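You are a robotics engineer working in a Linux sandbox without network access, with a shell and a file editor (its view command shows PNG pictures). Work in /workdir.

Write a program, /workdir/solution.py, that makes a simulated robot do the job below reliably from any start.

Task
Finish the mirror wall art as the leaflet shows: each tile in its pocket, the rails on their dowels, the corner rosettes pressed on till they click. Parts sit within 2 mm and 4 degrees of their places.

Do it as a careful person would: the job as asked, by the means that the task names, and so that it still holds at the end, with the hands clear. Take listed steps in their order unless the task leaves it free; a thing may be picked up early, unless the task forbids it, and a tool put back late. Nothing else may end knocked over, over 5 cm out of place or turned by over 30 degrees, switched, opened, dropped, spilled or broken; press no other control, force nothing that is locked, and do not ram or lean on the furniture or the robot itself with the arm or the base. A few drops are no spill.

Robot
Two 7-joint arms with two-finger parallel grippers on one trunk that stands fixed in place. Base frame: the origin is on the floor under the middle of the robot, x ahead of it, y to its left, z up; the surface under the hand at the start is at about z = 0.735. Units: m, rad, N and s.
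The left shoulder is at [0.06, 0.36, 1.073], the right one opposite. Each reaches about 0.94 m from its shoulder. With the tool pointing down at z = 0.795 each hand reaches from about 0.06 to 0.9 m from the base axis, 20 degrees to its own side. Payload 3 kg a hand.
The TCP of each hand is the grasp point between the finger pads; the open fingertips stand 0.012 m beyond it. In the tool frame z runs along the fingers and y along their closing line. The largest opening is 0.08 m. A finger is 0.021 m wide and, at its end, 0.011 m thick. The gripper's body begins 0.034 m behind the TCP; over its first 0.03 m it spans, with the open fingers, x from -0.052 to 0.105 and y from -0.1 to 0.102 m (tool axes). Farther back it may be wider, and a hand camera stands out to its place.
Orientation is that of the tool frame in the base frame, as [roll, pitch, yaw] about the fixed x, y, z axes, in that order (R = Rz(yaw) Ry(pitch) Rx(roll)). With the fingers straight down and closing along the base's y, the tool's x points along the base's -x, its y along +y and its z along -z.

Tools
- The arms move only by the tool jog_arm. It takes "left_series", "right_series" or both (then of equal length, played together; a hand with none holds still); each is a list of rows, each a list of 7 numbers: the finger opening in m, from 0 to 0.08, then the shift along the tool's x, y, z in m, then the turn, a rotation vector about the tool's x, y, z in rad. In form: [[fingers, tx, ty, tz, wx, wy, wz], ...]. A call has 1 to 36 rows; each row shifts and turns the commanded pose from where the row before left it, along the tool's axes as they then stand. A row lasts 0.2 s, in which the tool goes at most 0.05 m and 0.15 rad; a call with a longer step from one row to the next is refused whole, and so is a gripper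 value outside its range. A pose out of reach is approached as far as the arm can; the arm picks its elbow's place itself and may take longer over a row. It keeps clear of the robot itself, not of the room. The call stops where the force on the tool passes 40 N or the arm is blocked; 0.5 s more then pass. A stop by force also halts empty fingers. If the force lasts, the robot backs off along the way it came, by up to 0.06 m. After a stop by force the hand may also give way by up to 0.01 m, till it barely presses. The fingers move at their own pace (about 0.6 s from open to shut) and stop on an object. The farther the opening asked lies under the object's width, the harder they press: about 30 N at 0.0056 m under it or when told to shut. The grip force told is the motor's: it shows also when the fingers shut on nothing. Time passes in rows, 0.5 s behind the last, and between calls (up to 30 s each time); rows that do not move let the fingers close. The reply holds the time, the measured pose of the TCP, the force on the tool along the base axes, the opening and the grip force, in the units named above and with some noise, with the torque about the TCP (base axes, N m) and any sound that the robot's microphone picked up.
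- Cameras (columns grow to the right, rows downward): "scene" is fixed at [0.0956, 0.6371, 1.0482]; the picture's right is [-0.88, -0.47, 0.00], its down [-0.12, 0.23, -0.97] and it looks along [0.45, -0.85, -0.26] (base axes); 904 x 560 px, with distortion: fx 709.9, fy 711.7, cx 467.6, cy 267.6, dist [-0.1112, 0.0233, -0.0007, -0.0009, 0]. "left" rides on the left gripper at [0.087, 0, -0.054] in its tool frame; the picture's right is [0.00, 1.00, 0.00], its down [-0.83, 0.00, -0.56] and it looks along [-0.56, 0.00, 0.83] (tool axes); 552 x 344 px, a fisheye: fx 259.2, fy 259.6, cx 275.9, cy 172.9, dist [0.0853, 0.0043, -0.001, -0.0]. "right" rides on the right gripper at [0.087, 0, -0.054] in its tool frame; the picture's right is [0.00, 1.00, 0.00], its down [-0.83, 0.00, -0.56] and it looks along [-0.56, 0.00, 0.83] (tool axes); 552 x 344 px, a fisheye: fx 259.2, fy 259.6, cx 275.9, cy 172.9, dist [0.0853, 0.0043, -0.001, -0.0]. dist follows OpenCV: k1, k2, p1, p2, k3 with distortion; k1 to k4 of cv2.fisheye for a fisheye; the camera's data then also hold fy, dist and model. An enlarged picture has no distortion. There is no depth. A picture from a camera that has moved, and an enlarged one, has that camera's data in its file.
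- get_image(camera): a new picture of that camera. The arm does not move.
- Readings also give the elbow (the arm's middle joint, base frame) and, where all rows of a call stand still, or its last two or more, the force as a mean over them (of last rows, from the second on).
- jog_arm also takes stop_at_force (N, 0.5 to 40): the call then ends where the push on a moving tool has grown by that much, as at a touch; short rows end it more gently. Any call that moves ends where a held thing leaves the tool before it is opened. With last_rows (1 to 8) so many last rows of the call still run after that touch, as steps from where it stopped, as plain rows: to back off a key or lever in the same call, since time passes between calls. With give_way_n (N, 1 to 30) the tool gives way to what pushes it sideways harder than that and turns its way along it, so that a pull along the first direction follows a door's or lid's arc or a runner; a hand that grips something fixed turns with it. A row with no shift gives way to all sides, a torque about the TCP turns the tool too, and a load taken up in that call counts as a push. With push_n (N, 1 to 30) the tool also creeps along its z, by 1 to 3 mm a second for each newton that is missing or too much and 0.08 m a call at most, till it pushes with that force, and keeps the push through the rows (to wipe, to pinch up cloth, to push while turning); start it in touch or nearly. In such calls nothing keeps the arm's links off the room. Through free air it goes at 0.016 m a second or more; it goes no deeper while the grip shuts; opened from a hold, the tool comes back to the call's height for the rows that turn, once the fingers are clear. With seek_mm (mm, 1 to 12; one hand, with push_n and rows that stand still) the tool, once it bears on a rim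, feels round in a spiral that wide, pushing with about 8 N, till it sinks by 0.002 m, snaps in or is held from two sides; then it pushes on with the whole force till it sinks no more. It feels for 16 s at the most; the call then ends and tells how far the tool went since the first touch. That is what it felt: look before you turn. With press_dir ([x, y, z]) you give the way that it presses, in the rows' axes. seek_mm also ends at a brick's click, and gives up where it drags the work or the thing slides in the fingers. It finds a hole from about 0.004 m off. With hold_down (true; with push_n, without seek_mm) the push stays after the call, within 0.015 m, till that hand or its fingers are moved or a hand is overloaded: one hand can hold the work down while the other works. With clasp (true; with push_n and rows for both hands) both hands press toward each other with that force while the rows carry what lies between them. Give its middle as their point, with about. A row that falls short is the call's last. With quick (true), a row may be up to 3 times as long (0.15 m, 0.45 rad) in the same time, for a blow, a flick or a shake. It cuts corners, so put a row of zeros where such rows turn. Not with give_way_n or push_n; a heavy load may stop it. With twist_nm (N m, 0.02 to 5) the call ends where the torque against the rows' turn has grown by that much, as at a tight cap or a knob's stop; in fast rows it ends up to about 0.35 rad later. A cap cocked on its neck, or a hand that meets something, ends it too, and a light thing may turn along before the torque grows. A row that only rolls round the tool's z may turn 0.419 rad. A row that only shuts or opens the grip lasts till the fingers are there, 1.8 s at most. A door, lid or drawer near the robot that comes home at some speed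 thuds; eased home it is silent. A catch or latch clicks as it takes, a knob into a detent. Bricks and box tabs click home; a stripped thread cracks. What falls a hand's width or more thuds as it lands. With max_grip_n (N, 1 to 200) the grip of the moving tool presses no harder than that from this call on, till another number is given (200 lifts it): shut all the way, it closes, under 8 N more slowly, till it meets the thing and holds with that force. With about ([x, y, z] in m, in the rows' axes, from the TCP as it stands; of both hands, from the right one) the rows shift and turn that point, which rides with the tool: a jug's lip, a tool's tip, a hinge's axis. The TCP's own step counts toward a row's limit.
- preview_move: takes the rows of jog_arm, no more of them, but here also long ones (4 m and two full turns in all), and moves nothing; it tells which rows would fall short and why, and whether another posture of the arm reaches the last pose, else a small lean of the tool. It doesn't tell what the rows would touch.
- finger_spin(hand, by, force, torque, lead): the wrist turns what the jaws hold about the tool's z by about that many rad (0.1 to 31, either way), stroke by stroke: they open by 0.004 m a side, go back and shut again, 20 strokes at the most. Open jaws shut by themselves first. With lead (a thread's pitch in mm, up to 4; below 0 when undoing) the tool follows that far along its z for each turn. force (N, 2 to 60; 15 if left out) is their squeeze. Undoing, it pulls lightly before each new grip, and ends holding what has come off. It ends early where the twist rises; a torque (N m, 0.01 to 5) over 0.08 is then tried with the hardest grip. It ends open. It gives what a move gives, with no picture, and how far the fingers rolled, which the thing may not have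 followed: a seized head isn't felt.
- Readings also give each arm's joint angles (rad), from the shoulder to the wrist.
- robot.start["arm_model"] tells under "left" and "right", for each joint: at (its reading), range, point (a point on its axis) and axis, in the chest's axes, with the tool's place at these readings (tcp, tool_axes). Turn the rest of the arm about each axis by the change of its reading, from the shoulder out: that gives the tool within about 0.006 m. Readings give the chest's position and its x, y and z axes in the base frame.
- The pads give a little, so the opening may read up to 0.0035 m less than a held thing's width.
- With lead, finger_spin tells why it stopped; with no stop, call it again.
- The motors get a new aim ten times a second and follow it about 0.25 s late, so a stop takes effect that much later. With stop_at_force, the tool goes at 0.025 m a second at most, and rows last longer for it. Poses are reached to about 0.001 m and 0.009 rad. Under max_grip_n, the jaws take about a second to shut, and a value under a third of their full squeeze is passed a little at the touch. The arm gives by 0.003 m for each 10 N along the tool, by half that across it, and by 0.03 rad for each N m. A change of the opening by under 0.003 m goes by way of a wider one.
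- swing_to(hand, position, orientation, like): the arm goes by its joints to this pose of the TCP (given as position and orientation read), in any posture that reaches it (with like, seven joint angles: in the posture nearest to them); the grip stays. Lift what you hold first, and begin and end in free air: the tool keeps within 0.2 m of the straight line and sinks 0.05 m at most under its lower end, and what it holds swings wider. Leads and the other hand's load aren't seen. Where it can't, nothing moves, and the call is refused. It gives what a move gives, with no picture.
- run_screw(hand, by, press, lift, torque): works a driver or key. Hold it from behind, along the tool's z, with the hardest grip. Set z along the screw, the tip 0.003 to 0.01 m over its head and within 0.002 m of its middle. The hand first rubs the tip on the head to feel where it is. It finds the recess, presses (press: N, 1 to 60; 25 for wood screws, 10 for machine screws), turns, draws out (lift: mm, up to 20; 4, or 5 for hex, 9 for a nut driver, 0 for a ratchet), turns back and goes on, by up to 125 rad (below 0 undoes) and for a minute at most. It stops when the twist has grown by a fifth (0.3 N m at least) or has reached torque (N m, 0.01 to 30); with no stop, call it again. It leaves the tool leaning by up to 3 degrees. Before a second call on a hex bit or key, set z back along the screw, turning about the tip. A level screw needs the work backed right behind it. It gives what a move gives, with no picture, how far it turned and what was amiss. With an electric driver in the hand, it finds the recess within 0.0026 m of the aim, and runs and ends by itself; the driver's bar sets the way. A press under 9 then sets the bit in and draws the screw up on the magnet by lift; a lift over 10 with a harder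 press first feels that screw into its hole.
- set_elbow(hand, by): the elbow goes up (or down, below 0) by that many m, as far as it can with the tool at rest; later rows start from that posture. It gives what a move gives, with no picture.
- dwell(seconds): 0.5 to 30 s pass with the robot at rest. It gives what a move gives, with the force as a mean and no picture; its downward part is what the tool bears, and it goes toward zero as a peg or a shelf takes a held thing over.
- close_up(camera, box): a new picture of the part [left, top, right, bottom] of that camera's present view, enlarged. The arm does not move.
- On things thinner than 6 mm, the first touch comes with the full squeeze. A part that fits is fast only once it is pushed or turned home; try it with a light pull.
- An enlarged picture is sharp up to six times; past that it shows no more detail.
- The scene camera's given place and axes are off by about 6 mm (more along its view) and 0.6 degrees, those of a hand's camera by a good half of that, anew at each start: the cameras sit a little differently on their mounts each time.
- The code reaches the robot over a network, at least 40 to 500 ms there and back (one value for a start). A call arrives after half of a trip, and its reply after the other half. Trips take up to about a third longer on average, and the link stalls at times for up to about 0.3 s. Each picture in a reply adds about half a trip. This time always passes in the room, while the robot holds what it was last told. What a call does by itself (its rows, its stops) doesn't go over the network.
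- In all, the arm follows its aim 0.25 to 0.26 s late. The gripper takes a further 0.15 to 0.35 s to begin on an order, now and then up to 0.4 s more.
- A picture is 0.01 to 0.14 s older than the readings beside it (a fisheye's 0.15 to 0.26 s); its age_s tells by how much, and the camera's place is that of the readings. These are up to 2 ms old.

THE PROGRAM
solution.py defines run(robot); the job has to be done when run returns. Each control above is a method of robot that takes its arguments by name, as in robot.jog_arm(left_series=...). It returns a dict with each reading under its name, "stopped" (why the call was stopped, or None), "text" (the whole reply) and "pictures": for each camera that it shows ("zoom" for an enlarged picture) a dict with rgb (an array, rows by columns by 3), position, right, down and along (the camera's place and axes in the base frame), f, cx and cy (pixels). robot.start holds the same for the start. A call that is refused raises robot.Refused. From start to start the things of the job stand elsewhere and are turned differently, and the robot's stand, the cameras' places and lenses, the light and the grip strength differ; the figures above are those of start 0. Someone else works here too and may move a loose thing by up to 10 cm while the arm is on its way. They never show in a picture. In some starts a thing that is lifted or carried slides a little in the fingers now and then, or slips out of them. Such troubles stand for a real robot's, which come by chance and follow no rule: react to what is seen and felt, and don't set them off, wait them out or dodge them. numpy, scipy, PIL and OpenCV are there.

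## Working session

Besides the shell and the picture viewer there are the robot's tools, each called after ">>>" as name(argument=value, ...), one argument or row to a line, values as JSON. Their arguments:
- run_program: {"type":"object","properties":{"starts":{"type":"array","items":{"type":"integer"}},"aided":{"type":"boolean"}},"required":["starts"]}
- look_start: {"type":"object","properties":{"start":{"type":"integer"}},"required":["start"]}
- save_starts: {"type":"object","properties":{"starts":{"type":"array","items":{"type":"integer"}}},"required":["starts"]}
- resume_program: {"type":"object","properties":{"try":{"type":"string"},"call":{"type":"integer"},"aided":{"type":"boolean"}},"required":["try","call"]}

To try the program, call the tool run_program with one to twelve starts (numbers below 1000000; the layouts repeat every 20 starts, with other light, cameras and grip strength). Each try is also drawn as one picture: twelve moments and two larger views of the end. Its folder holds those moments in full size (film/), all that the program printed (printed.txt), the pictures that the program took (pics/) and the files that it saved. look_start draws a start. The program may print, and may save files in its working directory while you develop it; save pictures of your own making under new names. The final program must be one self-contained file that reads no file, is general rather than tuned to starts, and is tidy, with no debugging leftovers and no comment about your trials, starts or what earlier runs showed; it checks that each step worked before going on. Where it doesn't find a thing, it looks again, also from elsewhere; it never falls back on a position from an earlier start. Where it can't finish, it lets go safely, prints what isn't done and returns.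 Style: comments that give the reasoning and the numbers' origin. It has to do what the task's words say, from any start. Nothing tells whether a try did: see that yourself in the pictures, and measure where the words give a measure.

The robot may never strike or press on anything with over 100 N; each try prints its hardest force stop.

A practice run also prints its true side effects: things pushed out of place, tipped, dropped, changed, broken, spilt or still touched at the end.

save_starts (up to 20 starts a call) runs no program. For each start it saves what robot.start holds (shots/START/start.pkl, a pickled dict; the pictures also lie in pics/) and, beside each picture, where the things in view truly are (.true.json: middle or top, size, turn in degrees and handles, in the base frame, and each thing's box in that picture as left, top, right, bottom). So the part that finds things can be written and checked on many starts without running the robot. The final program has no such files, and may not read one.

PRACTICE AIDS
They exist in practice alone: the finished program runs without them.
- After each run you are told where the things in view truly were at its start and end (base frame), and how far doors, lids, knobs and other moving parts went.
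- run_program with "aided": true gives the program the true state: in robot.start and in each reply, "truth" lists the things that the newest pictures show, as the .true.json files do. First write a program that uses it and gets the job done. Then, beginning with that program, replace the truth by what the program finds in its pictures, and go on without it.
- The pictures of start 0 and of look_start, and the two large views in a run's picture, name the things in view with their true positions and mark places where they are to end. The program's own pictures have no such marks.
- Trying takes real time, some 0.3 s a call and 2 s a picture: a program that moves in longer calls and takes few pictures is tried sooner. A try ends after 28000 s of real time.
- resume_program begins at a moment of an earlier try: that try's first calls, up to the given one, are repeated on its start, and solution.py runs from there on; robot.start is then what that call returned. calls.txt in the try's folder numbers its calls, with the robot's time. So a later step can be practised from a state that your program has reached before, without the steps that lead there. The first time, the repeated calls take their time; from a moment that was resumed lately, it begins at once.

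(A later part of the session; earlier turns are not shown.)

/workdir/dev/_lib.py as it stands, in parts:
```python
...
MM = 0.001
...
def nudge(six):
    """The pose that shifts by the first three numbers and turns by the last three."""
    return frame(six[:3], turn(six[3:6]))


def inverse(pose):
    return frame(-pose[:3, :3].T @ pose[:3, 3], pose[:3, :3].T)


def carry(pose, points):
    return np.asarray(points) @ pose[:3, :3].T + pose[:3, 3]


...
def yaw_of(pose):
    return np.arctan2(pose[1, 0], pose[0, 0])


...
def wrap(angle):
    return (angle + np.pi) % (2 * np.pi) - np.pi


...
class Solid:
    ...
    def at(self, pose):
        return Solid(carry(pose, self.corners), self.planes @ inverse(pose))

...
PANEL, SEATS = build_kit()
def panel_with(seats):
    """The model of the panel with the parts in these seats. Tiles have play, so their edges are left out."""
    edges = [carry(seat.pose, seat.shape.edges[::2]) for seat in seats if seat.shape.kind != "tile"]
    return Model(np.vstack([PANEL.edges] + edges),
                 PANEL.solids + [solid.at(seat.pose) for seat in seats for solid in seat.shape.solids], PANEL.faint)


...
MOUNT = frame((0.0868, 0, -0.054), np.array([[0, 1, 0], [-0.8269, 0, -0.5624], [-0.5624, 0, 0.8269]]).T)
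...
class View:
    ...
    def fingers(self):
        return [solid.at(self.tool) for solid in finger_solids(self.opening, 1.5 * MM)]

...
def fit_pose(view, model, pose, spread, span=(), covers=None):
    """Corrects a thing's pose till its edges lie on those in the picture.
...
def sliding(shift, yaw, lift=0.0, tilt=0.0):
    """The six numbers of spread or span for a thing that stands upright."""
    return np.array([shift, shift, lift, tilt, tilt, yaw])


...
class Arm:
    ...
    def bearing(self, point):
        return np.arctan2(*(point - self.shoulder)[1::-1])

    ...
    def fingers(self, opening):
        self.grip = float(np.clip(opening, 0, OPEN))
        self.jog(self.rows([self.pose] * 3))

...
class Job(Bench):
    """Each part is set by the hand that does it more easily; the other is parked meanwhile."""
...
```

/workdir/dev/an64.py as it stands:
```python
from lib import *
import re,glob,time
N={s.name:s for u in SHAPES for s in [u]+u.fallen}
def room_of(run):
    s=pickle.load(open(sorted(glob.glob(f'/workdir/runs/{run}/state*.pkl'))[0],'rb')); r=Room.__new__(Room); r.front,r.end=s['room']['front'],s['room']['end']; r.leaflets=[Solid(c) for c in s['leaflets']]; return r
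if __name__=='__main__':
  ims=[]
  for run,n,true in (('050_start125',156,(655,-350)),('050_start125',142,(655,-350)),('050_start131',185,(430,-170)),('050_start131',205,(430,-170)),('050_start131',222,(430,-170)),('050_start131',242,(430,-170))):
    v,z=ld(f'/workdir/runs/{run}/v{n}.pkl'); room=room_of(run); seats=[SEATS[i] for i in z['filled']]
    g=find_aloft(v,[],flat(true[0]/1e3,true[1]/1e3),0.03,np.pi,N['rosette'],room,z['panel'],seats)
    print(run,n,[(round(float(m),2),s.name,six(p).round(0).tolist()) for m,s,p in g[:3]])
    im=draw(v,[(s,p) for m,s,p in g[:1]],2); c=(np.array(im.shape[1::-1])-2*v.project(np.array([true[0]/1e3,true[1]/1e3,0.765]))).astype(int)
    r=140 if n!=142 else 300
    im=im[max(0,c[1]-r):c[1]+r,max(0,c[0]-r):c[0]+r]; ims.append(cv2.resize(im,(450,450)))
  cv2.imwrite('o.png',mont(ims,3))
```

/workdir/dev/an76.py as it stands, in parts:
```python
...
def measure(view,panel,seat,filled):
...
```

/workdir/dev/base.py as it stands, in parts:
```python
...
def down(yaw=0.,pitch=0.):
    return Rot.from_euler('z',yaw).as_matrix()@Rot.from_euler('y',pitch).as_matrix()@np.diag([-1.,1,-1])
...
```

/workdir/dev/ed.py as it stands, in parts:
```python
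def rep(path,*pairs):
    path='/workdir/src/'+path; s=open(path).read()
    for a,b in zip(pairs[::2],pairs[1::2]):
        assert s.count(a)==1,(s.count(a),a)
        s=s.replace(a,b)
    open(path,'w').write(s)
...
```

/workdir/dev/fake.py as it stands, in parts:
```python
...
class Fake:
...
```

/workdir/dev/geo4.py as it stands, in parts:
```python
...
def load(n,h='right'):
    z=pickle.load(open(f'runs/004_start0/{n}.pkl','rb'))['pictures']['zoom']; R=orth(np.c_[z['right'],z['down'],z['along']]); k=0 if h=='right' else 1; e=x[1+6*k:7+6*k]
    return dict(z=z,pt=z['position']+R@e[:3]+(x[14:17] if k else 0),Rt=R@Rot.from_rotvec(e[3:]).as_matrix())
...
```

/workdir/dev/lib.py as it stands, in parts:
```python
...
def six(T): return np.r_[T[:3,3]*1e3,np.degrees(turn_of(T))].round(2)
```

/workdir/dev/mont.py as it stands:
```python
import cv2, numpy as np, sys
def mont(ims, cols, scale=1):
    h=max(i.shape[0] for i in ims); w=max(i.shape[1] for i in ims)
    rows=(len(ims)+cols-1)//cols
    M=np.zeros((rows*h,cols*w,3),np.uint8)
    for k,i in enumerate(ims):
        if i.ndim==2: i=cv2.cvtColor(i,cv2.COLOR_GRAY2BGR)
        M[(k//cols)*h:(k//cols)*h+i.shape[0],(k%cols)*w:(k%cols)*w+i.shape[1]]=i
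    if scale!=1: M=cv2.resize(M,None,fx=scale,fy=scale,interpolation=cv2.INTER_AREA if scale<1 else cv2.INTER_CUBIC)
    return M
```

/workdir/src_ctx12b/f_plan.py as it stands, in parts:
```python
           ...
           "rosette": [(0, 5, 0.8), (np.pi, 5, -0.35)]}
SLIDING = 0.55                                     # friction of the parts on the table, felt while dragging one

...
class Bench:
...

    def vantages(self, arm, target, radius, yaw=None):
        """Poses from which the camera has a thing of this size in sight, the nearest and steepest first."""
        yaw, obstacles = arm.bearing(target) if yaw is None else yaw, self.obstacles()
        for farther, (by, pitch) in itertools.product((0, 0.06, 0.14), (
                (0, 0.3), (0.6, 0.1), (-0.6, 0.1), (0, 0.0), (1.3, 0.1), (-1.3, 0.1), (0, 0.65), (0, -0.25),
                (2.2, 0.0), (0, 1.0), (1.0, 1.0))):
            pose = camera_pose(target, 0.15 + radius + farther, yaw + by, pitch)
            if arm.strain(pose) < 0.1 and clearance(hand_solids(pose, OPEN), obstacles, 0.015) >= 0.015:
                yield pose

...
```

```bash
cd /workdir/dev; cat > an77.py <<'E'
from an76 import *
import ast
from multiprocessing import Pool
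def hyp(view,panel,seat,filled):
    shape,pose=seat.shape,panel@seat.pose
    covers=view.fingers()+[s.at(panel) for s in panel_with(set(filled)-{seat}).solids]
    swing=1/shape.radius; out=[]
    L=np.ptp(shape.corners[:,0])-shape.width*0.5
    sp=sliding(0.7*MM,0.7*MM*swing)
    for h in (0,1,-1):
        p=pose@nudge(np.array([h*1.0*MM,0,abs(h)*2.5*MM,0,-h*5*MM/L,0]))
        f,m=fit_pose(view,shape,p,sp+np.array([0,0,.5*MM,0,.02,0])*abs(h),sliding(1*MM,0.5*MM*swing),covers)
        out.append(m)
    return out
def job(a):
    run,rec,filled=a; i,dx,r,left,z,tilt,xy,inh,views=rec; res=[]
    for n,by,pitch in views:
        v,zz=ld(f'/workdir/runs/{run}/v{n}.pkl'); seat=SEATS[i]; fl=[SEATS[k] for k in zz['filled']]
        p,m=fit_pose(v,panel_with(fl),zz['panel'],sliding(0.5*MM,0.003),(),v.fingers()+[seat.shape.hull.at(zz['panel']@seat.pose)])
        me=measure(v,p,seat,fl)
        res.append((run,i,seat.shape.colour,z>0.759,n,by,pitch,me,hyp(v,p,seat,fl)))
    return res
if __name__=='__main__':
    jobs=[(f.split('/')[-2],ast.literal_eval(l),None) for f in sorted(glob.glob('/workdir/runs/058_*/tilt.txt')) for l in open(f)]
    R=sum(Pool(2).map(job,jobs),[]); pickle.dump(R,open('an77.pkl','wb'))
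    for key in ((0,0.3),(0,0.0),(0,-0.25),(3.1,0.0)):
        print(key)
        for r in sorted([r for r in R if (r[5],r[6])==key and r[7]],key=lambda r:(r[3],r[7][4])):
            print('  ',r[0][-3:],r[1],r[2][:2],'RAISED' if r[3] else '      ',r[4],np.round(r[7],2).tolist()[1:5],np.round(r[8],2).tolist(),round(max(r[8][1:])-r[8][0],2))
E
time python an77.py
```

```text
(0, 0.3)
   201 7 bl        91 [-0.29, 0.23, 0.66, 0.47] [0.66, 0.65, 0.64] -0.0
   203 6 si        73 [0.3, 0.23, 0.82, 0.49] [0.83, 0.81, 0.76] -0.02
   207 8 si        69 [-0.32, 0.23, 0.81, 0.56] [0.82, 0.62, 0.69] -0.13
   211 0 si        34 [-0.31, 0.23, 0.72, 0.59] [0.72, 0.69, 0.67] -0.03
   203 3 bl        27 [0.3, 0.23, 0.83, 0.64] [0.83, 0.81, 0.78] -0.02
   207 7 bl        75 [-0.31, 0.23, 0.77, 0.71] [0.77, 0.71, 0.74] -0.03
   208 8 si        71 [-0.3, 0.22, 0.74, 0.75] [0.74, 0.61, 0.68] -0.06
   207 4 go        62 [-0.31, 0.23, 0.77, 0.77] [0.78, 0.73, 0.72] -0.04
   211 1 go        41 [-0.31, 0.22, 0.74, 0.79] [0.73, 0.72, 0.68] -0.02
   201 4 go        59 [-0.29, 0.23, 0.66, 0.85] [0.66, 0.65, 0.66] -0.0
   207 9 go        90 [-0.3, 0.23, 0.87, 0.86] [0.87, 0.79, 0.81] -0.06
   201 0 si        50 [-0.29, 0.23, 0.75, 0.88] [0.75, 0.66, 0.65] -0.08
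   201 9 go        79 [-0.29, 0.23, 0.65, 0.96] [0.66, 0.66, 0.71] 0.05
   201 5 bl        65 [-0.29, 0.23, 0.71, 0.98] [0.71, 0.65, 0.72] 0.02
   203 9 go        94 [0.31, 0.23, 0.77, 1.02] [0.76, 0.71, 0.69] -0.05
   207 1 go        25 [-0.3, 0.23, 0.58, 1.04] [0.59, 0.6, 0.56] 0.02
   211 3 bl        27 [-0.3, 0.23, 0.67, 1.07] [0.67, 0.71, 0.72] 0.04
   201 6 si        73 [-0.29, 0.23, 0.72, 1.08] [0.72, 0.64, 0.66] -0.06
   207 2 si        39 [-0.29, 0.23, 0.66, 1.11] [0.66, 0.58, 0.66] -0.0
   207 5 bl        54 [-0.3, 0.23, 0.69, 1.2] [0.69, 0.53, 0.54] -0.15
   208 7 bl        77 [-0.3, 0.22, 0.68, 1.2] [0.69, 0.68, 0.69] 0.0
   211 2 si        21 [-0.3, 0.23, 0.71, 1.2] [0.7, 0.68, 0.69] -0.02
   203 4 go        57 [0.3, 0.23, 0.87, 1.28] [0.87, 0.67, 0.83] -0.04
   211 6 si        62 [-0.3, 0.23, 0.64, 1.39] [0.67, 0.63, 0.65] -0.02
   203 2 si        35 [0.3, 0.23, 0.76, 1.57] [0.76, 0.58, 0.65] -0.11
   211 8 si        81 [-0.31, 0.23, 0.68, 1.74] [0.62, 0.56, 0.66] 0.04
   208 5 bl        63 [-0.3, 0.22, 0.69, 1.76] [0.68, 0.61, 0.7] 0.02
   211 9 go        69 [-0.31, 0.23, 0.68, 1.94] [0.65, 0.68, 0.66] 0.03
   208 6 si        55 [-0.3, 0.22, 0.57, 2.97] [0.64, 0.6, 0.63] -0.01
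   211 4 go        49 [-0.31, 0.23, 0.71, 3.55] [0.68, 0.69, 0.67] 0.02
   207 0 si RAISED 32 [-0.29, 0.23, 0.69, 1.88] [0.68, 0.54, 0.65] -0.04
   203 1 go RAISED 21 [0.3, 0.23, 0.78, 1.99] [0.71, 0.73, 0.7] 0.02
   201 8 si RAISED 85 [-0.29, 0.23, 0.65, 2.1] [0.51, 0.62, 0.55] 0.11
   203 7 bl RAISED 87 [0.3, 0.23, 0.79, 2.24] [0.74, 0.71, 0.61] -0.03
   201 2 si RAISED 28 [-0.32, 0.23, 0.77, 2.25] [0.63, 0.66, 0.65] 0.03
   207 6 si RAISED 48 [-0.29, 0.23, 0.68, 2.26] [0.68, 0.62, 0.58] -0.06
   208 2 si RAISED 32 [-0.31, 0.22, 0.66, 2.41] [0.61, 0.61, 0.55] -0.0
   211 5 bl RAISED 55 [-0.31, 0.23, 0.62, 2.59] [0.59, 0.64, 0.55] 0.05
   203 5 bl RAISED 51 [0.3, 0.23, 0.73, 2.71] [0.53, 0.65, 0.58] 0.12
   201 3 bl RAISED 36 [-0.29, 0.23, 0.64, 2.74] [0.56, 0.58, 0.49] 0.02
   208 9 go RAISED 83 [-0.31, 0.22, 0.72, 2.81] [0.68, 0.67, 0.63] -0.01
   211 7 bl RAISED 75 [-0.31, 0.22, 0.6, 3.19] [0.42, 0.58, 0.52] 0.15
   203 0 si RAISED 43 [0.3, 0.23, 0.68, 3.8] [0.56, 0.63, 0.58] 0.06
   208 3 bl RAISED 25 [-0.3, 0.22, 0.71, 3.99] [0.45, 0.53, 0.52] 0.07
   201 1 go RAISED 20 [-0.32, 0.23, 0.69, 4.23] [0.5, 0.62, 0.5] 0.11
   208 1 go RAISED 39 [-0.3, 0.22, 0.66, 4.64] [0.5, 0.59, 0.53] 0.09
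(0, 0.0)
   203 6 si        74 [0.67, 0.2, 0.81, 0.14] [0.81, 0.63, 0.62] -0.18
   211 0 si        35 [-0.67, 0.2, 0.79, 0.57] [0.79, 0.53, 0.53] -0.25
   207 3 bl        20 [-0.66, 0.2, 0.73, 0.58] [0.73, 0.61, 0.54] -0.12
   208 8 si        72 [-0.67, 0.19, 0.64, 0.64] [0.67, 0.55, 0.61] -0.06
   201 0 si        51 [-0.66, 0.2, 0.71, 0.67] [0.71, 0.52, 0.53] -0.18
   208 6 si        56 [-0.66, 0.19, 0.72, 0.7] [0.73, 0.53, 0.56] -0.17
   201 4 go        60 [-0.65, 0.2, 0.72, 0.76] [0.72, 0.51, 0.58] -0.14
   211 1 go        42 [-0.66, 0.2, 0.79, 0.84] [0.79, 0.56, 0.62] -0.17
   211 3 bl        28 [-0.67, 0.2, 0.73, 0.86] [0.72, 0.6, 0.64] -0.08
   203 3 bl        28 [0.67, 0.2, 0.8, 0.99] [0.8, 0.69, 0.7] -0.1
   207 5 bl        55 [-0.67, 0.2, 0.73, 1.04] [0.73, 0.51, 0.55] -0.18
   201 5 bl        66 [-0.66, 0.2, 0.75, 1.07] [0.75, 0.49, 0.57] -0.19
   207 4 go        63 [-0.69, 0.2, 0.76, 1.08] [0.76, 0.53, 0.49] -0.23
   201 6 si        74 [-0.66, 0.2, 0.68, 1.13] [0.67, 0.56, 0.58] -0.09
   203 4 go        58 [0.67, 0.2, 0.74, 1.14] [0.74, 0.54, 0.66] -0.08
   208 7 bl        78 [-0.67, 0.19, 0.72, 1.21] [0.71, 0.58, 0.63] -0.08
   203 9 go        95 [0.67, 0.2, 0.77, 1.25] [0.77, 0.62, 0.58] -0.15
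   203 8 si        81 [0.67, 0.2, 0.77, 1.25] [0.77, 0.53, 0.59] -0.17
   211 6 si        63 [-0.68, 0.2, 0.71, 1.35] [0.71, 0.54, 0.57] -0.14
   203 2 si        36 [0.68, 0.2, 0.83, 1.47] [0.83, 0.65, 0.67] -0.16
   208 5 bl        64 [-0.67, 0.19, 0.75, 1.52] [0.73, 0.49, 0.54] -0.19
   207 2 si        40 [-0.67, 0.2, 0.76, 1.6] [0.75, 0.51, 0.55] -0.2
   211 2 si        22 [-0.67, 0.2, 0.77, 1.91] [0.75, 0.52, 0.58] -0.17
   207 1 go        26 [-0.67, 0.2, 0.73, 2.0] [0.67, 0.68, 0.55] 0.0
   211 4 go        50 [-0.68, 0.19, 0.69, 2.74] [0.74, 0.53, 0.72] -0.02
   207 0 si RAISED 33 [-0.67, 0.2, 0.57, 2.74] [0.57, 0.49, 0.68] 0.1
   208 0 si RAISED 19 [-0.67, 0.2, 0.61, 3.48] [0.53, 0.46, 0.65] 0.12
   208 2 si RAISED 33 [-0.66, 0.19, 0.63, 3.63] [0.4, 0.72, 0.49] 0.32
   211 5 bl RAISED 56 [-0.68, 0.2, 0.66, 3.88] [0.49, 0.48, 0.61] 0.11
   207 6 si RAISED 49 [-0.67, 0.2, 0.64, 4.24] [0.42, 0.47, 0.67] 0.25
   203 7 bl RAISED 88 [0.67, 0.2, 0.82, 4.5] [0.6, 0.74, 0.46] 0.14
   208 9 go RAISED 84 [-0.66, 0.2, 0.61, 4.61] [0.48, 0.52, 0.51] 0.05
   203 0 si RAISED 44 [0.67, 0.2, 0.68, 4.71] [0.57, 0.59, 0.54] 0.02
   203 1 go RAISED 22 [0.67, 0.2, 0.75, 4.88] [0.43, 0.82, 0.47] 0.39
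   201 2 si RAISED 29 [-0.69, 0.2, 0.7, 5.02] [0.46, 0.48, 0.7] 0.24
   203 5 bl RAISED 52 [0.67, 0.2, 0.69, 5.15] [0.41, 0.59, 0.72] 0.32
   201 1 go RAISED 21 [-0.69, 0.2, 0.73, 5.63] [0.41, 0.72, 0.41] 0.3
   208 4 go RAISED 48 [-0.67, 0.2, 0.6, 5.99] [0.43, 0.37, 0.57] 0.14
   208 3 bl RAISED 26 [-0.67, 0.19, 0.69, 6.25] [0.43, 0.71, 0.51] 0.28
   208 1 go RAISED 40 [-0.68, 0.19, 0.72, 6.46] [0.29, 0.66, 0.39] 0.37
(0, -0.25)
   203 3 bl        29 [1.13, 0.16, 0.81, 0.29] [0.81, 0.62, 0.61] -0.19
   208 8 si        73 [-1.09, 0.16, 0.73, 0.75] [0.73, 0.53, 0.55] -0.18
   208 6 si        57 [-1.12, 0.16, 0.74, 0.77] [0.74, 0.59, 0.58] -0.15
   208 5 bl        65 [-1.12, 0.16, 0.8, 1.26] [0.8, 0.53, 0.48] -0.27
   203 8 si        82 [1.1, 0.16, 0.85, 1.27] [0.85, 0.5, 0.59] -0.26
   203 9 go        96 [1.11, 0.16, 0.84, 1.51] [0.84, 0.66, 0.6] -0.19
   203 2 si        37 [1.12, 0.16, 0.85, 2.01] [0.8, 0.66, 0.72] -0.08
   203 0 si RAISED 45 [1.12, 0.16, 0.68, 4.45] [0.52, 0.58, 0.54] 0.06
   201 1 go RAISED 22 [-1.16, 0.16, 0.6, 5.2] [0.42, 0.61, 0.49] 0.19
   208 0 si RAISED 20 [-1.13, 0.16, 0.65, 5.35] [0.36, 0.31, 0.52] 0.15
   208 1 go RAISED 41 [-1.11, 0.16, 0.55, 5.44] [0.36, 0.57, 0.46] 0.21
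   208 2 si RAISED 34 [-1.12, 0.16, 0.61, 5.56] [0.31, 0.61, 0.35] 0.31
   208 9 go RAISED 85 [-1.14, 0.15, 0.57, 5.65] [0.3, 0.34, 0.64] 0.34
   201 2 si RAISED 30 [-1.16, 0.16, 0.71, 6.51] [0.58, 0.51, 0.76] 0.19
   203 1 go RAISED 23 [1.12, 0.16, 0.72, 6.92] [0.55, 0.79, 0.39] 0.24
   203 7 bl RAISED 89 [1.12, 0.16, 0.74, 7.02] [0.4, 0.66, 0.43] 0.26
   208 3 bl RAISED 27 [-1.12, 0.15, 0.59, 7.35] [0.44, 0.59, 0.41] 0.16
   208 4 go RAISED 49 [-1.12, 0.16, 0.47, 8.1] [0.35, 0.34, 0.55] 0.19
(3.1, 0.0)
   211 9 go        70 [0.68, 0.2, 0.82, 0.46] [0.82, 0.72, 0.48] -0.11
   203 3 bl        30 [-0.68, 0.2, 0.87, 0.54] [0.87, 0.76, 0.64] -0.11
   201 4 go        61 [0.66, 0.2, 0.68, 0.63] [0.67, 0.59, 0.59] -0.08
   201 5 bl        67 [0.67, 0.2, 0.78, 0.68] [0.78, 0.56, 0.57] -0.21
   211 4 go        51 [0.67, 0.2, 0.73, 0.75] [0.72, 0.52, 0.49] -0.2
   207 2 si        41 [0.67, 0.2, 0.75, 0.83] [0.75, 0.65, 0.61] -0.1
   207 5 bl        56 [0.67, 0.2, 0.77, 0.94] [0.77, 0.52, 0.52] -0.25
   211 6 si        64 [0.68, 0.2, 0.71, 1.0] [0.71, 0.55, 0.55] -0.16
   203 6 si        75 [-0.68, 0.2, 0.78, 1.03] [0.77, 0.77, 0.66] 0.0
   203 9 go        97 [-0.67, 0.2, 0.77, 1.06] [0.75, 0.69, 0.58] -0.06
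   211 0 si        36 [0.68, 0.2, 0.8, 1.14] [0.8, 0.65, 0.56] -0.16
   207 1 go        27 [0.67, 0.2, 0.72, 1.22] [0.72, 0.52, 0.51] -0.2
   207 4 go        64 [0.69, 0.2, 0.78, 1.27] [0.78, 0.66, 0.63] -0.12
   211 3 bl        29 [0.68, 0.19, 0.7, 1.3] [0.7, 0.64, 0.58] -0.06
   203 2 si        38 [-0.67, 0.2, 0.82, 1.41] [0.81, 0.58, 0.71] -0.1
   201 0 si        52 [0.67, 0.2, 0.68, 1.55] [0.67, 0.55, 0.48] -0.12
   211 8 si        82 [0.68, 0.19, 0.67, 1.62] [0.61, 0.62, 0.66] 0.05
   211 1 go        43 [0.67, 0.2, 0.7, 1.7] [0.7, 0.57, 0.67] -0.03
   211 2 si        23 [0.68, 0.2, 0.78, 1.83] [0.78, 0.59, 0.64] -0.14
   207 0 si RAISED 34 [0.68, 0.2, 0.53, 1.93] [0.53, 0.54, 0.59] 0.06
   201 2 si RAISED 31 [0.69, 0.2, 0.67, 2.86] [0.55, 0.66, 0.68] 0.13
   201 1 go RAISED 23 [0.71, 0.2, 0.74, 4.49] [0.48, 0.69, 0.53] 0.21
   207 6 si RAISED 50 [0.67, 0.2, 0.61, 4.58] [0.42, 0.43, 0.68] 0.25
   211 7 bl RAISED 76 [0.68, 0.2, 0.75, 5.12] [0.47, 0.64, 0.38] 0.16
   211 5 bl RAISED 57 [0.69, 0.19, 0.59, 5.42] [0.45, 0.49, 0.54] 0.09
real	0m12.793s
user	0m21.185s
sys	0m1.126s
```

```bash
cd /workdir; grep -n "^GOOD" src/*.py; sed -n 1,140p src/e_arm.py; sed -n 275,330p src/g_job.py
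```

```text
src/d_survey.py:7:GOOD = 0.53                                        # a part's own shape matches by 0.6 to 0.95, foreign things by under 0.5


# ---------------------------------------------------------------- the arms

OPEN = 0.08                                        # the fingers' widest opening
CRUISE = TABLE + 0.06                              # what is carried clears a rosette on the panel by 13 mm
CARRYING = (0.02, 0.1)                             # shift and turn per row with a part, which is not to be flung if it slips
DOWN = np.diag([-1.0, 1.0, -1.0])                  # fingers down, camera toward the robot
# The hand in the tool's frame, from the robot's description and the pictures of it.
HAND = [block((-0.028, 0.028), ys, (-0.105, -0.034)) for ys in ((-0.104, 0), (0, 0.104))] + [
    block((-0.052, 0), (-0.019, 0.019), (-0.08, -0.037)),                       # box opposite the camera
    Solid([(x, y, z) for y in (-0.016, 0.016)                                   # camera and its bracket
           for x, z in ((0.106, -0.066), (0.091, -0.046), (0.084, -0.081), (0.02, -0.055), (0.02, -0.105))]),
    block((-0.044, 0.044), (-0.09, 0.044), (-0.16, -0.105)),                    # flange
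    column(ring(circle(0.07, 8), 0), -0.28, -0.16),                             # wrist
]


class Trouble(Exception):
    """A step did not go as planned, so the table has to be looked at anew."""


def hand_solids(tool, opening):
    return [solid.at(tool) for solid in HAND + finger_solids(opening)]


def hand_pose(position, yaw, lean=(0, 0, 0)):
    """The tool pointing down, turned by yaw, then leaned by a level rotation vector."""
    return frame(position, turn(lean) @ turn(UP * yaw) @ DOWN)


def toward(bearing, angle):
    """The lean that points the fingers along a bearing."""
    return np.cross(heading(bearing), UP) * angle


def yaw_and_lean(pose):
    axis = np.cross(pose[:3, 2], UP)
    lean = axis / np.sinc(np.arccos(np.clip(-pose[2, 2], -1, 1)) / np.pi)
    return yaw_of(turn(-lean) @ pose[:3, :3] @ DOWN), lean


def camera_pose(target, distance, yaw, pitch):
    """The tool's pose at which its camera looks at a point from a distance; at pitch 0.6, straight down."""
    pose = hand_pose((0, 0, 0), yaw, toward(yaw + np.pi, pitch))
    return shifted(pose, target - carry(pose @ MOUNT, (0, 0, distance)))


def clearance(solids, obstacles, enough):
    """The least gap between two sets of solids, counted up to enough."""
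    least, (lows, highs) = enough, np.array([other.box for other in obstacles]).swapaxes(0, 1)
    for solid in solids:
        for near in np.flatnonzero(np.maximum(lows - solid.box[1], solid.box[0] - highs).max(1) < least):
            least = min(least, solid.gap(obstacles[near]))
    return least


class Linkage:
    """An arm's joints by the robot's description, to foresee where the elbow goes. It takes many postures at once."""

    def __init__(self, model, chest):
        self.points, self.axes, self.angles = np.add(model["point"], chest), np.array(model["axis"]), model["at"]
        self.lows, self.highs = np.transpose(model["range"])
        self.forward = np.sign((self.points[5] - self.points[3]) @ self.axes[4])       # the forearm's axis, toward the hand
        self.tool = frame(np.add(model["tcp"], chest), turn(turn_of(np.transpose(model["tool_axes"]))))

    def place(self, postures):
        """The tool's poses, and each joint's point and axis."""
        moves = np.tile(np.eye(4), (len(postures), 7, 1, 1))
        turns, shifts = moves[..., :3, :3], moves[..., :3, 3]
        turns[:] = turn(((postures - self.angles)[..., None] * self.axes).reshape(-1, 3)).reshape(turns.shape)
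        shifts[:] = self.points - np.einsum("njab,jb->nja", turns, self.points)
        for joint in range(1, 7):
            moves[:, joint] = moves[:, joint - 1] @ moves[:, joint]
        points, axes = np.einsum("njab,sjb->snja", turns, [self.points, self.axes])
        return moves[:, -1] @ self.tool, points + shifts, axes

    @staticmethod
    def errors(tools, goals):
        turns = Rotation.from_matrix(goals[..., :3, :3] @ tools[:, :3, :3].swapaxes(1, 2))
        return np.c_[goals[..., :3, 3] - tools[:, :3, 3], turns.as_rotvec()]

    def step(self, postures, goal):
        """The robot makes the least change of its joints; one that is at its limit leaves the work to the others."""
        tools, points, axes = self.place(postures)
        errors = self.errors(tools, goal)
        gains = np.concatenate([np.cross(axes, tools[:, None, :3, 3] - points), axes], -1)
        change, free = np.zeros(postures.shape), np.ones(postures.shape, bool)
        for _ in range(2):
            used, rest = gains * free[..., None], errors - np.einsum("njk,nj->nk", gains, change * ~free)
            solved = used @ np.linalg.solve(used.swapaxes(1, 2) @ used + 1e-4 * np.eye(6), rest[..., None])
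            wanted = postures + change * ~free + solved[..., 0]
            change, free = wanted.clip(self.lows, self.highs) - postures, (self.lows < wanted) & (wanted < self.highs)
        return postures + change

    def play(self, postures, poses, obstacles):
        """Leads the arm along poses from each of the postures; returns the least room that each has to spare.

        The links count as balls of 0.055 m radius: two at the elbow, and four along the forearm, which
        passes beside the wrist. They are to keep 0.01 m off things. A twisted upper arm and a joint near
        its limit count as little room, and a tool that falls short as none.
        """
        count, passed = len(postures), []
        for pose in poses:
            postures = self.step(self.step(postures, pose), pose)
            passed.append(postures)
        postures = np.concatenate(passed)
        tools, points, axes = self.place(postures)
        balls = np.array([points[:, 3] + side * axes[:, 3] for side in (-0.055, 0.055)] +
                         [points[:, 5] - back * self.forward * axes[:, 4] + side * axes[:, 5]
                          for back, side in ((0, 0), (0, 0.075), (0.1, 0.06), (0.24, 0))])
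        gaps = np.min([solid.heights(balls).max(-1).min(0) for solid in obstacles], 0) - 0.065
        limits = np.minimum(postures - self.lows, self.highs - postures).min(1)
        misses = np.linalg.norm(self.errors(tools, np.repeat(poses, count, 0)) * np.repeat([1, 0.2], 3), axis=1)
        twists = np.maximum(0.015, 0.1 - 0.05 * np.abs(postures[:, 2]))
        return np.min([gaps, twists, 6 * MM + 0.15 * limits - 2 * misses], 0).reshape(-1, count).min(0)


class Arm:
    """One arm: its newest readings, its moves, its camera, and the thing that it holds."""

    def __init__(self, robot, side):
        self.robot, self.side = robot, side
        self.linkage = Linkage(robot.start["arm_model"][side], robot.start["chest position"])
        self.shoulder = self.linkage.points[0]
        self.mirror = 1 if side == "right" else -1           # the left arm's angles are those of a mirror image
        # The last joint turns the tool about its z, which points down; this is its range as a yaw.
        self.yaws = np.sort(-self.mirror * np.array([self.linkage.lows[6], self.linkage.highs[6]]))
        self.mount, self.grip = MOUNT, OPEN
        self.load = self.held = None               # the thing in the hand, and its pose in the tool's frame
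        self.span, self.clicked = 0.0, False       # the opening with that thing between the fingers
        self.dropped = set()                       # the sorts of part that have slipped out of this hand
        self.mishaps = []                          # poses that it did not get to, whatever was foreseen
        self.read(robot.start)
        self.lens = robot.start["pictures"][side]

    def read(self, reply):
        self.pose = frame(reply[self.side + "_position"],
                          Rotation.from_euler("xyz", reply[self.side + "_orientation"]).as_matrix())
        self.opening = reply[self.side + "_grip_width"]
        # The pads give about 1.5 mm. A part that leans on the panel may be caught across its corners.
        if abs(arm.opening - width + 1.5 * MM) > (10 if thing.aloft else 2.5) * MM:
            raise Trouble(f"the fingers have missed the {name}")
        # The fingers centre the part between them and square it; along them it stays where it stood.
        arm.load, arm.held, arm.span = thing, inverse(grip), arm.opening
        arm.held[[0, 2], 3] = (inverse(arm.pose) @ pose)[[0, 2], 3]

    def look_in_hand(self, arm, touched=False):
        """A picture past the held part; corrects the part's pose if it has slid between the pads.

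        One picture tells a slide along the fingers poorly from a slide across them, so the height
        is freed only if the part has clearly moved, and stays as it is if a touch has given it.
        """
        shape, view = arm.load.shape, arm.look()
        square = flat(0, 0, 0 if shape.period else yaw_and_lean(inverse(arm.held))[0], 0)      # x along the pads
        pose, along = view.tool @ arm.held @ square, shape.kind != "rail"                      # its ends are hardly in sight
        fit, match = fit_pose(view, shape, pose, [2 * MM * along, 0.2 * MM, 0, 0, 0, 0.003], [3 * MM * along, 0, 0, 0, 0, 0])
        if touched or apart(fit[:3, 3], pose[:3, 3]) > 0.8 * MM or match < 0.7:
            free = np.array([along, 0, not touched, 0, 15, 0])
            slid, better = fit_pose(view, shape, pose, 3 * MM * free + [0, 0.2 * MM, 0.5 * MM, 0, 0, 0.003], 8 * MM * free)
            fit = slid if better > match + 0.03 else fit
        arm.held = inverse(view.tool) @ fit @ inverse(square)
        return view

    def let_go(self, arm):
        """Opens by 2 mm a side, which is what the next row of tiles leaves, and rises."""
        arm.load = None
        arm.fingers(arm.opening + 5.5 * MM)
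        arm.move(shifted(arm.pose, UP * HOVER), step=0.015, rest=1)

    def set_down(self, arm, goal):
        """Stands the held thing on the table."""
        self.travel(arm, shifted(goal @ inverse(arm.held), UP * 0.02))
        arm.lower(0.026, 4, 3 * MM)
        arm.load.moved_to(goal, 5 * MM)
        self.let_go(arm)

    def drag(self, arm, thing, tool, opening, shift):
        arm.grip = opening
        self.travel(arm, shifted(tool, UP * 0.015))
        arm.settle(shifted(tool, UP * 0.015))
        if opening:
            arm.lower(0.015, 3)
            arm.jog(arm.rows([shifted(arm.pose, shift)], 4 * MM), stop_at_force=12)
            arm.move(shifted(arm.pose, -0.05 * shift), step=4 * MM, rest=1)       # off the rail, not to lift its edge
            thing.moved_to(shifted(thing.pose, 0.9 * shift), 0.1 * np.linalg.norm(shift))
        elif arm.lower(0.02, 2) and abs(arm.position[2] - tool[2, 3]) < 4 * MM:
            self.press_along(arm, thing, shift)
        else:
            raise Trouble(f"the fingers have missed the {thing.shape.name}")
        arm.move(shifted(arm.pose, UP * (tool[2, 3] + 0.02 - arm.position[2])), step=5 * MM)

    def press_along(self, arm, thing, shift):
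        """Drags a thing with fingers that press on its top, where they may slide by any part of the stroke.

        Off a tile's front edge they could flip it. So a tile goes 10 mm at a time, and only while a
```

```bash
cd /workdir; sed -n 140,290p src/e_arm.py; cat dev/lib.py | head -60; ls dev | tr '\n' ' '
```

```text
        self.opening = reply[self.side + "_grip_width"]
        self.joints = np.array(reply[self.side + "_joint angles"])
        self.clicked |= "snap" in str(reply.get("heard"))

    @property
    def position(self):
        return self.pose[:3, 3]

    def bearing(self, point):
        return np.arctan2(*(point - self.shoulder)[1::-1])

    def wrist_yaw(self, pose):
        """The tool's yaw as the last joint has it, counted through that joint's range."""
        x, y, _ = (self.shoulder - pose[:3, 3]) @ pose[:3, :3]
        return wrap(np.arctan2(y, x) - self.yaws.mean()) + self.yaws.mean()

    def stretch(self, pose):
        """The distance from the shoulder to the point where the wrist's joints meet.

        By the arm's model that point is 0.207 m behind the TCP and 0.088 m to its side, toward the
        shoulder. The arm spans 0.213 m when folded and 0.719 m when stretched.
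        """
        back = self.shoulder - carry(pose, (0, 0, -0.207))
        along = back @ pose[:3, 2]
        return np.hypot(along, np.sqrt(back @ back - along ** 2) - 0.088)

    def strain(self, pose):
        """0 for a pose that is easily reached, 1 and more for one that is out of reach.

        The arm swings its elbow as it likes. That uses up to 0.5 rad of the last joint's range, and lets
        the hand come 0.04 m nearer than the folded arm spans. Near poses are hardest on the way down to them.
        One mishap at a pose makes others look better, and two rule it out.
        """
        failed = sum(0.5 for missed in self.mishaps if np.linalg.norm((pose - missed)[:3, 3]) < 0.03
                     and np.linalg.norm(turn_of(inverse(missed) @ pose)) < 0.2)
        spare = np.abs(self.yaws - self.wrist_yaw(pose)).min()
        folded = self.stretch(shifted(pose, UP * max(0.0, CRUISE + 0.025 - pose[2, 3])))
        return max(failed, (0.25 - folded) / 0.08, 1 - (0.707 - self.stretch(pose)) / 0.03, 1 - (spare - 0.1) / 0.6)

    def between(self, start, goal, step, swing):
        """Poses on the straight way to a goal, turning the way that the last joint allows."""
        (yaw, lean), (goal_yaw, goal_lean) = yaw_and_lean(start), yaw_and_lean(goal)
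        by = wrap(goal_yaw - yaw)
        if abs(by) > 0.2:
            by += 2 * np.pi * np.round((self.wrist_yaw(goal) - self.wrist_yaw(start) - by) / (2 * np.pi))
        way = goal[:3, 3] - start[:3, 3]
        count = int(max(np.linalg.norm(way) / step, (abs(by) + np.linalg.norm(goal_lean - lean)) / swing)) + 1
        return [hand_pose(start[:3, 3] + way * share, yaw + by * share, lean + (goal_lean - lean) * share)
                for share in np.arange(1, count + 1) / count]

    def along(self, way, step=0.03, swing=0.2):
        """Poses along a way, from its first one on."""
        return way[:1] + [pose for a, b in zip(way, way[1:]) for pose in self.between(a, b, step, swing)]

    def rows(self, goals, step=0.045, swing=0.14):
        """The rows that lead from the present pose through the goals."""
        poses = self.along([self.pose, *goals], step, swing)
        steps = [inverse(a) @ b for a, b in zip(poses, poses[1:])]
        return [[float(value) for value in (self.grip, *by[:3, 3], *turn_of(by))] for by in steps]

    def stage(self, like):
        """A pose in free air before the shoulder, with the wrist turned about as in another pose."""
        bearing = 0.25 * self.mirror
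        yaw = np.clip(self.wrist_yaw(like), *(self.yaws + (0.9, -0.9)))
        return hand_pose(self.shoulder + 0.43 * heading(bearing) - 0.06 * UP, bearing + yaw)

    def postures(self, stage):
        """Ways to hold the tool at a stage, the one with the elbow on top first, then with it ever farther aside."""
        twists = np.outer(sorted(np.linspace(-0.2, 0.2, 21), key=abs), (-1, 0, 1, 0, 0, 0, 0))
        postures = np.array([0.25, -0.3, 0, 2.5, 0, 0.9, -self.mirror * self.wrist_yaw(stage)])
        for _ in range(10):
            postures = self.linkage.step(postures + twists, stage)
        return self.linkage.step(self.linkage.step(postures, stage), stage)

    def can_follow(self, goals):
        """Asks the robot, which also knows where the arm would meet itself, and moves nothing for it."""
        ever_coarser = (self.rows(goals, 0.045 * scale, 0.14 * scale) for scale in itertools.count(1))
        finest = next(rows for rows in ever_coarser if len(rows) <= 36)
        try:
            reply = self.robot.preview_move(**{self.side + "_series": finest})
        except self.robot.Refused:
            return False
        return not reply.get(self.side + " hand would fall short")

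    def heed(self, reply, may_stop=False):
        """Takes in a move's reply; returns whether it was stopped. A stop that was not asked for is trouble."""
        self.read(reply)
        if self.load and self.opening < self.span - 4.5 * MM:      # the pads give 3.5 mm at most
            sort, self.load = self.load.sort, None
            self.dropped.add(sort)
            raise Trouble(f"the {sort.name} has slipped out of the hand")
        if reply["stopped"] and not may_stop:
            raise Trouble(f"the {self.side} arm {reply['stopped']}")
        return bool(reply["stopped"])

    def jog(self, rows, **options):
        """Plays rows, 36 to a call; returns whether a touch has stopped them."""
        return any(self.heed(self.robot.jog_arm(**{self.side + "_series": rows[first:first + 36]}, **options),
                             "stop_at_force" in options) for first in range(0, len(rows), 36))

    def move(self, *goals, step=0.045, rest=2):
        """Goes through the goals. The arm runs 0.25 s late: a row of rest keeps it from cutting a corner."""
        pace = (min(step, CARRYING[0]), CARRYING[1]) if self.load else (step,)
        self.jog(self.rows([goal for goal in goals for _ in range(2)] + [goals[-1]] * (rest - 1), *pace))

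    def lower(self, depth, force, step=1 * MM):
        """Goes straight down, slowly; returns whether a touch ended it."""
        return self.jog(self.rows([shifted(self.pose, -UP * depth)], step), stop_at_force=force)

    def settle(self, goal):
        """The arm takes its aim in steps of 1 mm and 0.009 rad, so half a diagonal of that is the best to ask for."""
        for _ in range(4):
            error = inverse(self.pose) @ goal
            if np.linalg.norm(error[:2, 3]) < 0.7 * MM and abs(error[2, 3]) < 0.8 * MM and abs(turn_of(error)[2]) < 0.006:
                return
            self.move(goal, rest=1)
        if np.linalg.norm(goal[:3, 3] - self.position) > 4 * MM:
            self.mishaps += [goal] * 2
            raise Trouble(f"the {self.side} arm falls short")

    def raise_elbow(self):
        self.heed(self.robot.set_elbow(hand=self.side, by=0.2))

    def swing(self, stage, posture):
        angles = Rotation.from_matrix(stage[:3, :3]).as_euler("xyz")
        try:
            self.heed(self.robot.swing_to(hand=self.side, position=stage[:3, 3].tolist(), orientation=angles.tolist(),
                                          like=posture.tolist()))
        except self.robot.Refused as refusal:
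            raise Trouble(f"the {self.side} arm can't change its posture ({refusal})") from None

    def fingers(self, opening):
        self.grip = float(np.clip(opening, 0, OPEN))
        self.jog(self.rows([self.pose] * 3))

    def look(self, points=None):
        """An enlarged picture that holds these points, or the widest that is of use."""
        lens, box = self.lens, (126, 0, 426, 290)
        if points is not None:
            seen = carry(inverse(self.pose @ self.mount), points)
            out = np.hypot(seen[:, 0], seen[:, 1]) + 1e-9
            angle = np.arctan2(out, seen[:, 2])
            radius = angle * np.polyval([*lens["dist"][3::-1], 1], angle ** 2)
            pixels = (lens["cx"], lens["cy"]) + lens["f"] * seen[:, :2] * (radius / out)[:, None]
            size = np.array(lens["rgb"].shape[1::-1]) - 1
            box = (*(pixels.min(0) - 2).clip(0, size - 20), *(pixels.max(0) + 2).clip(20, size))
        picture = self.robot.close_up(camera=self.side, box=[int(edge) for edge in box])["pictures"]["zoom"]
        # A picture's own axes are steadier than a reading's, but its place may sit 2 mm off from the readings.
        axes = turn(turn_of(np.column_stack([picture[key] for key in ("right", "down", "along")])))
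        return View(picture, frame(self.position, axes @ MOUNT[:3, :3].T), self.mount, self.opening)
import glob,os,sys,pickle
_src=''.join(open(f).read() for f in sorted(glob.glob('/workdir/src/[a-y]_*.py')))
open('/workdir/dev/_lib.py','w').write(_src+'\nSHAPES=list(dict.fromkeys(seat.shape for seat in SEATS))\n')
from _lib import *
import sv
from mont import mont
def mk(z,mount=None):
    cam=frame(z['position'],turn(turn_of(np.c_[z['right'],z['down'],z['along']])))
    return View(z,cam@inverse(MOUNT),MOUNT.copy() if mount is None else mount,0.08)
def draw(view,items,scale=1):
    im=cv2.resize(view.rgb[:,:,::-1].astype(np.uint8),None,fx=scale,fy=scale,interpolation=cv2.INTER_CUBIC)
    for model,pose,*c in items:
        for e in (view.project(carry(pose,view.open_edges(model,pose)))+.5)*scale-.5:
            a,b=e[0]*.7+e[1]*.3,e[0]*.3+e[1]*.7
            cv2.line(im,tuple(np.rint(a*16).astype(int)),tuple(np.rint(b*16).astype(int)),c[0] if c else (0,0,255),1,cv2.LINE_AA,4)
    return im[::-1,::-1].copy()
STARTS=[0,1,3,8,22,24,25,26,27,29,31,32,33,34,35,36]
def ld(path):
    z=pickle.load(open(path,'rb')); z['rgb']=cv2.imdecode(z['rgb'],1); return View(z,z['tool'],z['mount'],z['opening']),z
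def six(T): return np.r_[T[:3,3]*1e3,np.degrees(turn_of(T))].round(2)
_e.py _lib.py a14.txt a18.txt a4.txt a8.txt an13.py an14.py an14b.py an14c.py an14d.py an14e.py an15.py an15b.py an15c.py an20.py an21.py an22.py an23.py an24.py an25.py an26.py an27.py an28.py an29.py an30.py an31.py an32.py an33.py an34.py an35.py an36.py an37.py an38.py an39.py an40.py an41.py an50.py an51.py an52.py an53.py an54.py an55.py an56.py an57.py an58.py an59.py an60.py an61.py an62.py an63.py an64.py an65.py an66.py an67.py an68.py an70.py an71.py an72.py an73.py an74.py an75.py an76.py an77.pkl an77.py ba.py ba2.py base.py bev.py cal.pkl cal.py ed.py f.sh fake.py geo.py geo2.py geo3.py geo4.py ins.py insp.pkl kin.py kin2.py kin2.txt kin3.py kin_all.txt lg.sh lib.py m0.png m12.png m6.png mk.sh mkd.sh mont.py o.png o2.png obs.pkl p1.py p2.py p3.py p4.py p5.py p6.py p7.py p8.py panel_ortho.png plan.py pockets.pkl res.py resurvey.py sits.npy st.py st2.py stuck.py stuck14.pkl stuck18.pkl stuck4.pkl stuck8.pkl sv.py t.png t2.png things0.pkl things1.pkl things10.pkl things11.pkl things12.pkl things13.pkl things14.pkl things15.pkl things16.pkl things17.pkl things18.pkl things19.pkl things2.pkl things3.pkl things4.pkl things5.pkl things6.pkl things7.pkl things8.pkl things9.pkl tiles.pkl trace.py tt.py views.pkl x.pkl x1.py x2.py x3.py x4.py xbase.py xd2.py xd_data.py xdrag.py xdrag2.py xdrop.py xdrop1.py xdrop2.py xdrop3.py xdrop4.py xexp.py xflip.py xmeet.py xprev.py xrails.py xroll.py xstop.py xsurvey.py xswing.py xtilt.py xtruth.py 
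```

```bash
cd /workdir/dev; cat plan.py | head -50; cat fake.py | head -40; ls ../shots; python - <<'E'
import pickle
from lib import *
z=pickle.load(open('things12.pkl','rb')); print(type(z), list(z.keys()) if isinstance(z,dict) else [type(a) for a in z])
E
```

```text
from lib import *
def plan(path,scale=900):
    z=pickle.load(open(path,'rb'))
    im=np.full((int(1.0*scale),int(1.4*scale),3),255,np.uint8)
    def px(p): p=np.atleast_2d(p); return np.rint(np.c_[(0.55-p[:,1])*scale,(1.1-p[:,0])*scale]).astype(np.int32)
    inl=np.unpackbits(z['inland'])[:PLAN.shape[0]*PLAN.shape[1]].reshape(PLAN.shape[:2])>0
    q=px(PLAN[inl]).clip(0,[im.shape[1]-1,im.shape[0]-1]); im[q[:,1],q[:,0]]=(255,230,200)
    for l in z['leaflets']: cv2.polylines(im,[cv2.convexHull(px(l))],True,(0,0,255),1); cv2.line(im,*map(tuple,px(l[[0,4]])),(0,0,255),3)
    cv2.polylines(im,[px(carry(z['panel'],ring(rectangle(.149,.109),0)))],True,(0,0,0),1)
    cv2.line(im,*map(tuple,px([[0,z['end']],[1.1,z['end']]])),(0,0,0),2)
    for g,c in z['things']:
        good=g and g[0][0]>GOOD
        cv2.polylines(im,[cv2.convexHull(px(c))],True,(0,140,0) if good else (200,0,200),1)
        if g: cv2.putText(im,f"{g[0][1][0]}{g[0][1][-7:].replace(' ','')} {g[0][0]:.2f}",tuple(px(c.mean(0))[0]+[-30,-18]),0,.35,(0,0,0))
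    return im
if __name__=='__main__': cv2.imwrite('o.png',plan(sys.argv[1]))
from lib import *
import json,time
class Fake:
    class Refused(Exception): pass
    def __init__(s,n): s.start=pickle.load(open(f'../shots/{n}/start.pkl','rb'))
def truth(n):
    out={}
    for c in ('scene','left','right'):
        t=json.load(open(f'../shots/{n}/pics/000_{c}.true.json'))
        t=t if isinstance(t,list) else t.get('things',t)
        for x in t: out[(x['name'],tuple(x.get('centre') or x.get('middle')))]=x
    return list(out.values())
0
1
10
11
12
13
14
15
16
17
18
19
2
3
4
5
6
7
8
9
<class 'list'> [<class 'tuple'>, <class 'tuple'>, <class 'tuple'>, <class 'tuple'>, <class 'tuple'>, <class 'tuple'>, <class 'tuple'>, <class 'tuple'>, <class 'tuple'>, <class 'tuple'>, <class 'tuple'>, <class 'tuple'>, <class 'tuple'>, <class 'tuple'>, <class 'tuple'>, <class 'tuple'>, <class 'tuple'>, <class 'tuple'>, <class 'tuple'>, <class 'tuple'>, <class 'tuple'>]
```

```bash
cd /workdir/dev; cat > _e.py <<'E'
from ed import *
rep('f_plan.py','''SLIDING = 0.55 ''','''# Ways to look at a thing: the turn from the yaw that is asked for, and the hand's pitch, which at 0.6 looks straight down.
STEEP = [(0, 0.3), (0.6, 0.1), (-0.6, 0.1), (0, 0.0), (1.3, 0.1), (-1.3, 0.1), (0, 0.65), (0, -0.25), (2.2, 0.0),
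         (0, 1.0), (1.0, 1.0)]
SLANTED = [(0, 0.0), (0.5, -0.05), (-0.5, -0.05), (np.pi, 0.0), (0, -0.25), (2.6, 0.0), (-2.6, 0.0), (0, 0.3), (0, 1.0)]
SLIDING = 0.55 ''',
'''    def vantages(self, arm, target, radius, yaw=None):
        """Poses from which the camera has a thing of this size in sight, the nearest and steepest first."""
        yaw, obstacles = arm.bearing(target) if yaw is None else yaw, self.obstacles()
        for farther, (by, pitch) in itertools.product((0, 0.06, 0.14), (
                (0, 0.3), (0.6, 0.1), (-0.6, 0.1), (0, 0.0), (1.3, 0.1), (-1.3, 0.1), (0, 0.65), (0, -0.25),
                (2.2, 0.0), (0, 1.0), (1.0, 1.0))):
''','''    def vantages(self, arm, target, radius, yaw, ways):
        """Poses from which the camera has a thing of this size in sight, the nearest first."""
        yaw, obstacles = arm.bearing(target) if yaw is None else yaw, self.obstacles()
        for farther, (by, pitch) in itertools.product((0, 0.06, 0.14), ways):
''')
E
cat ed.py; python _e.py; grep -n "vantages" ../src/*.py; cat > an78.py <<'E'
from fake import *
from an64 import room_of
for n in range(20):
    runs=sorted([r for r in glob.glob('/workdir/runs/0[3-5]*_start*') if int(r.split('start')[1])%20==n and glob.glob(r+'/state*.pkl')])
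    if not runs: print(n,'none'); continue
    run=runs[-1].split('/')[-1]
    st=pickle.load(open(sorted(glob.glob(f'/workdir/runs/{run}/state*.pkl'))[0],'rb'))
    j=Job(Fake(n)); j.room=room_of(run); j.panel=st['panel']
    out=[]
    for seat in SEATS[:10]:
        pose=j.panel@seat.pose; yaw=wrap(2*yaw_of(pose)+np.pi)/2; o=''
        for arm in j.arms:
            vs=list(itertools.islice(j.vantages(arm,pose[:3,3],0.09,yaw,SLANTED),3))
            c=[carry(inverse(pose),(v@MOUNT)[:3,3]) for v in vs]
            o+=''.join(str(min(9,int(abs(k[1]/k[2])*10))) for k in c).ljust(3,'-')+'/'
        out.append(o)
    print(n,six(j.panel)[[0,1,5]].round(0),' '.join(out))
E
grep -n "wall\b\|slab" ../src/d_survey.py | head; time python an78.py
```

```text
def rep(path,*pairs):
    path='/workdir/src/'+path; s=open(path).read()
    for a,b in zip(pairs[::2],pairs[1::2]):
        assert s.count(a)==1,(s.count(a),a)
        s=s.replace(a,b)
    open(path,'w').write(s)
def cut(path,a,b,new):
    "replace from the start of a up to the start of b (b None: to the end)"
    path='/workdir/src/'+path; s=open(path).read()
    assert s.count(a)==1,(s.count(a),a)
    i=s.index(a); k=len(s) if b is None else s.index(b,i+1)
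    open(path,'w').write(s[:i]+new+s[k:])
../src/f_plan.py:113:    def vantages(self, arm, target, radius, yaw, ways):
../src/g_job.py:89:            poses = list(itertools.islice(self.vantages(arm, pose[:3, 3], radius, yaw), skip + 4))
59:    """The table's edges, the wall at its right end and the leaflets, from a set of overviews."""
76:        self.wall = block((-1, 2), (-2, self.end - 2 * MM), (0, 2))       # the table stands 2 mm off it
77:        self.slab = block((-1, 2), (-2, 2), (0, TABLE))Traceback (most recent call last):
  File "/workdir/dev/an78.py", line 13, in <module>
    vs=list(itertools.islice(j.vantages(arm,pose[:3,3],0.09,yaw,SLANTED),3))
  File "/workdir/dev/_lib.py", line 1241, in vantages
    yaw, obstacles = arm.bearing(target) if yaw is None else yaw, self.obstacles()
                                                                  ~~~~~~~~~~~~~~^^
  File "/workdir/dev/_lib.py", line 1199, in obstacles
    return self.fixtures() + self.loose(but) + self.built() + [self.room.slab]
           ~~~~~~~~~~~~~^^
  File "/workdir/dev/_lib.py", line 1188, in fixtures
    return [self.room.wall] + self.room.leaflets + self.pillars
            ^^^^^^^^^^^^^^
AttributeError: 'Room' object has no attribute 'wall'

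real	0m1.285s
user	0m1.353s
sys	0m0.121s
```

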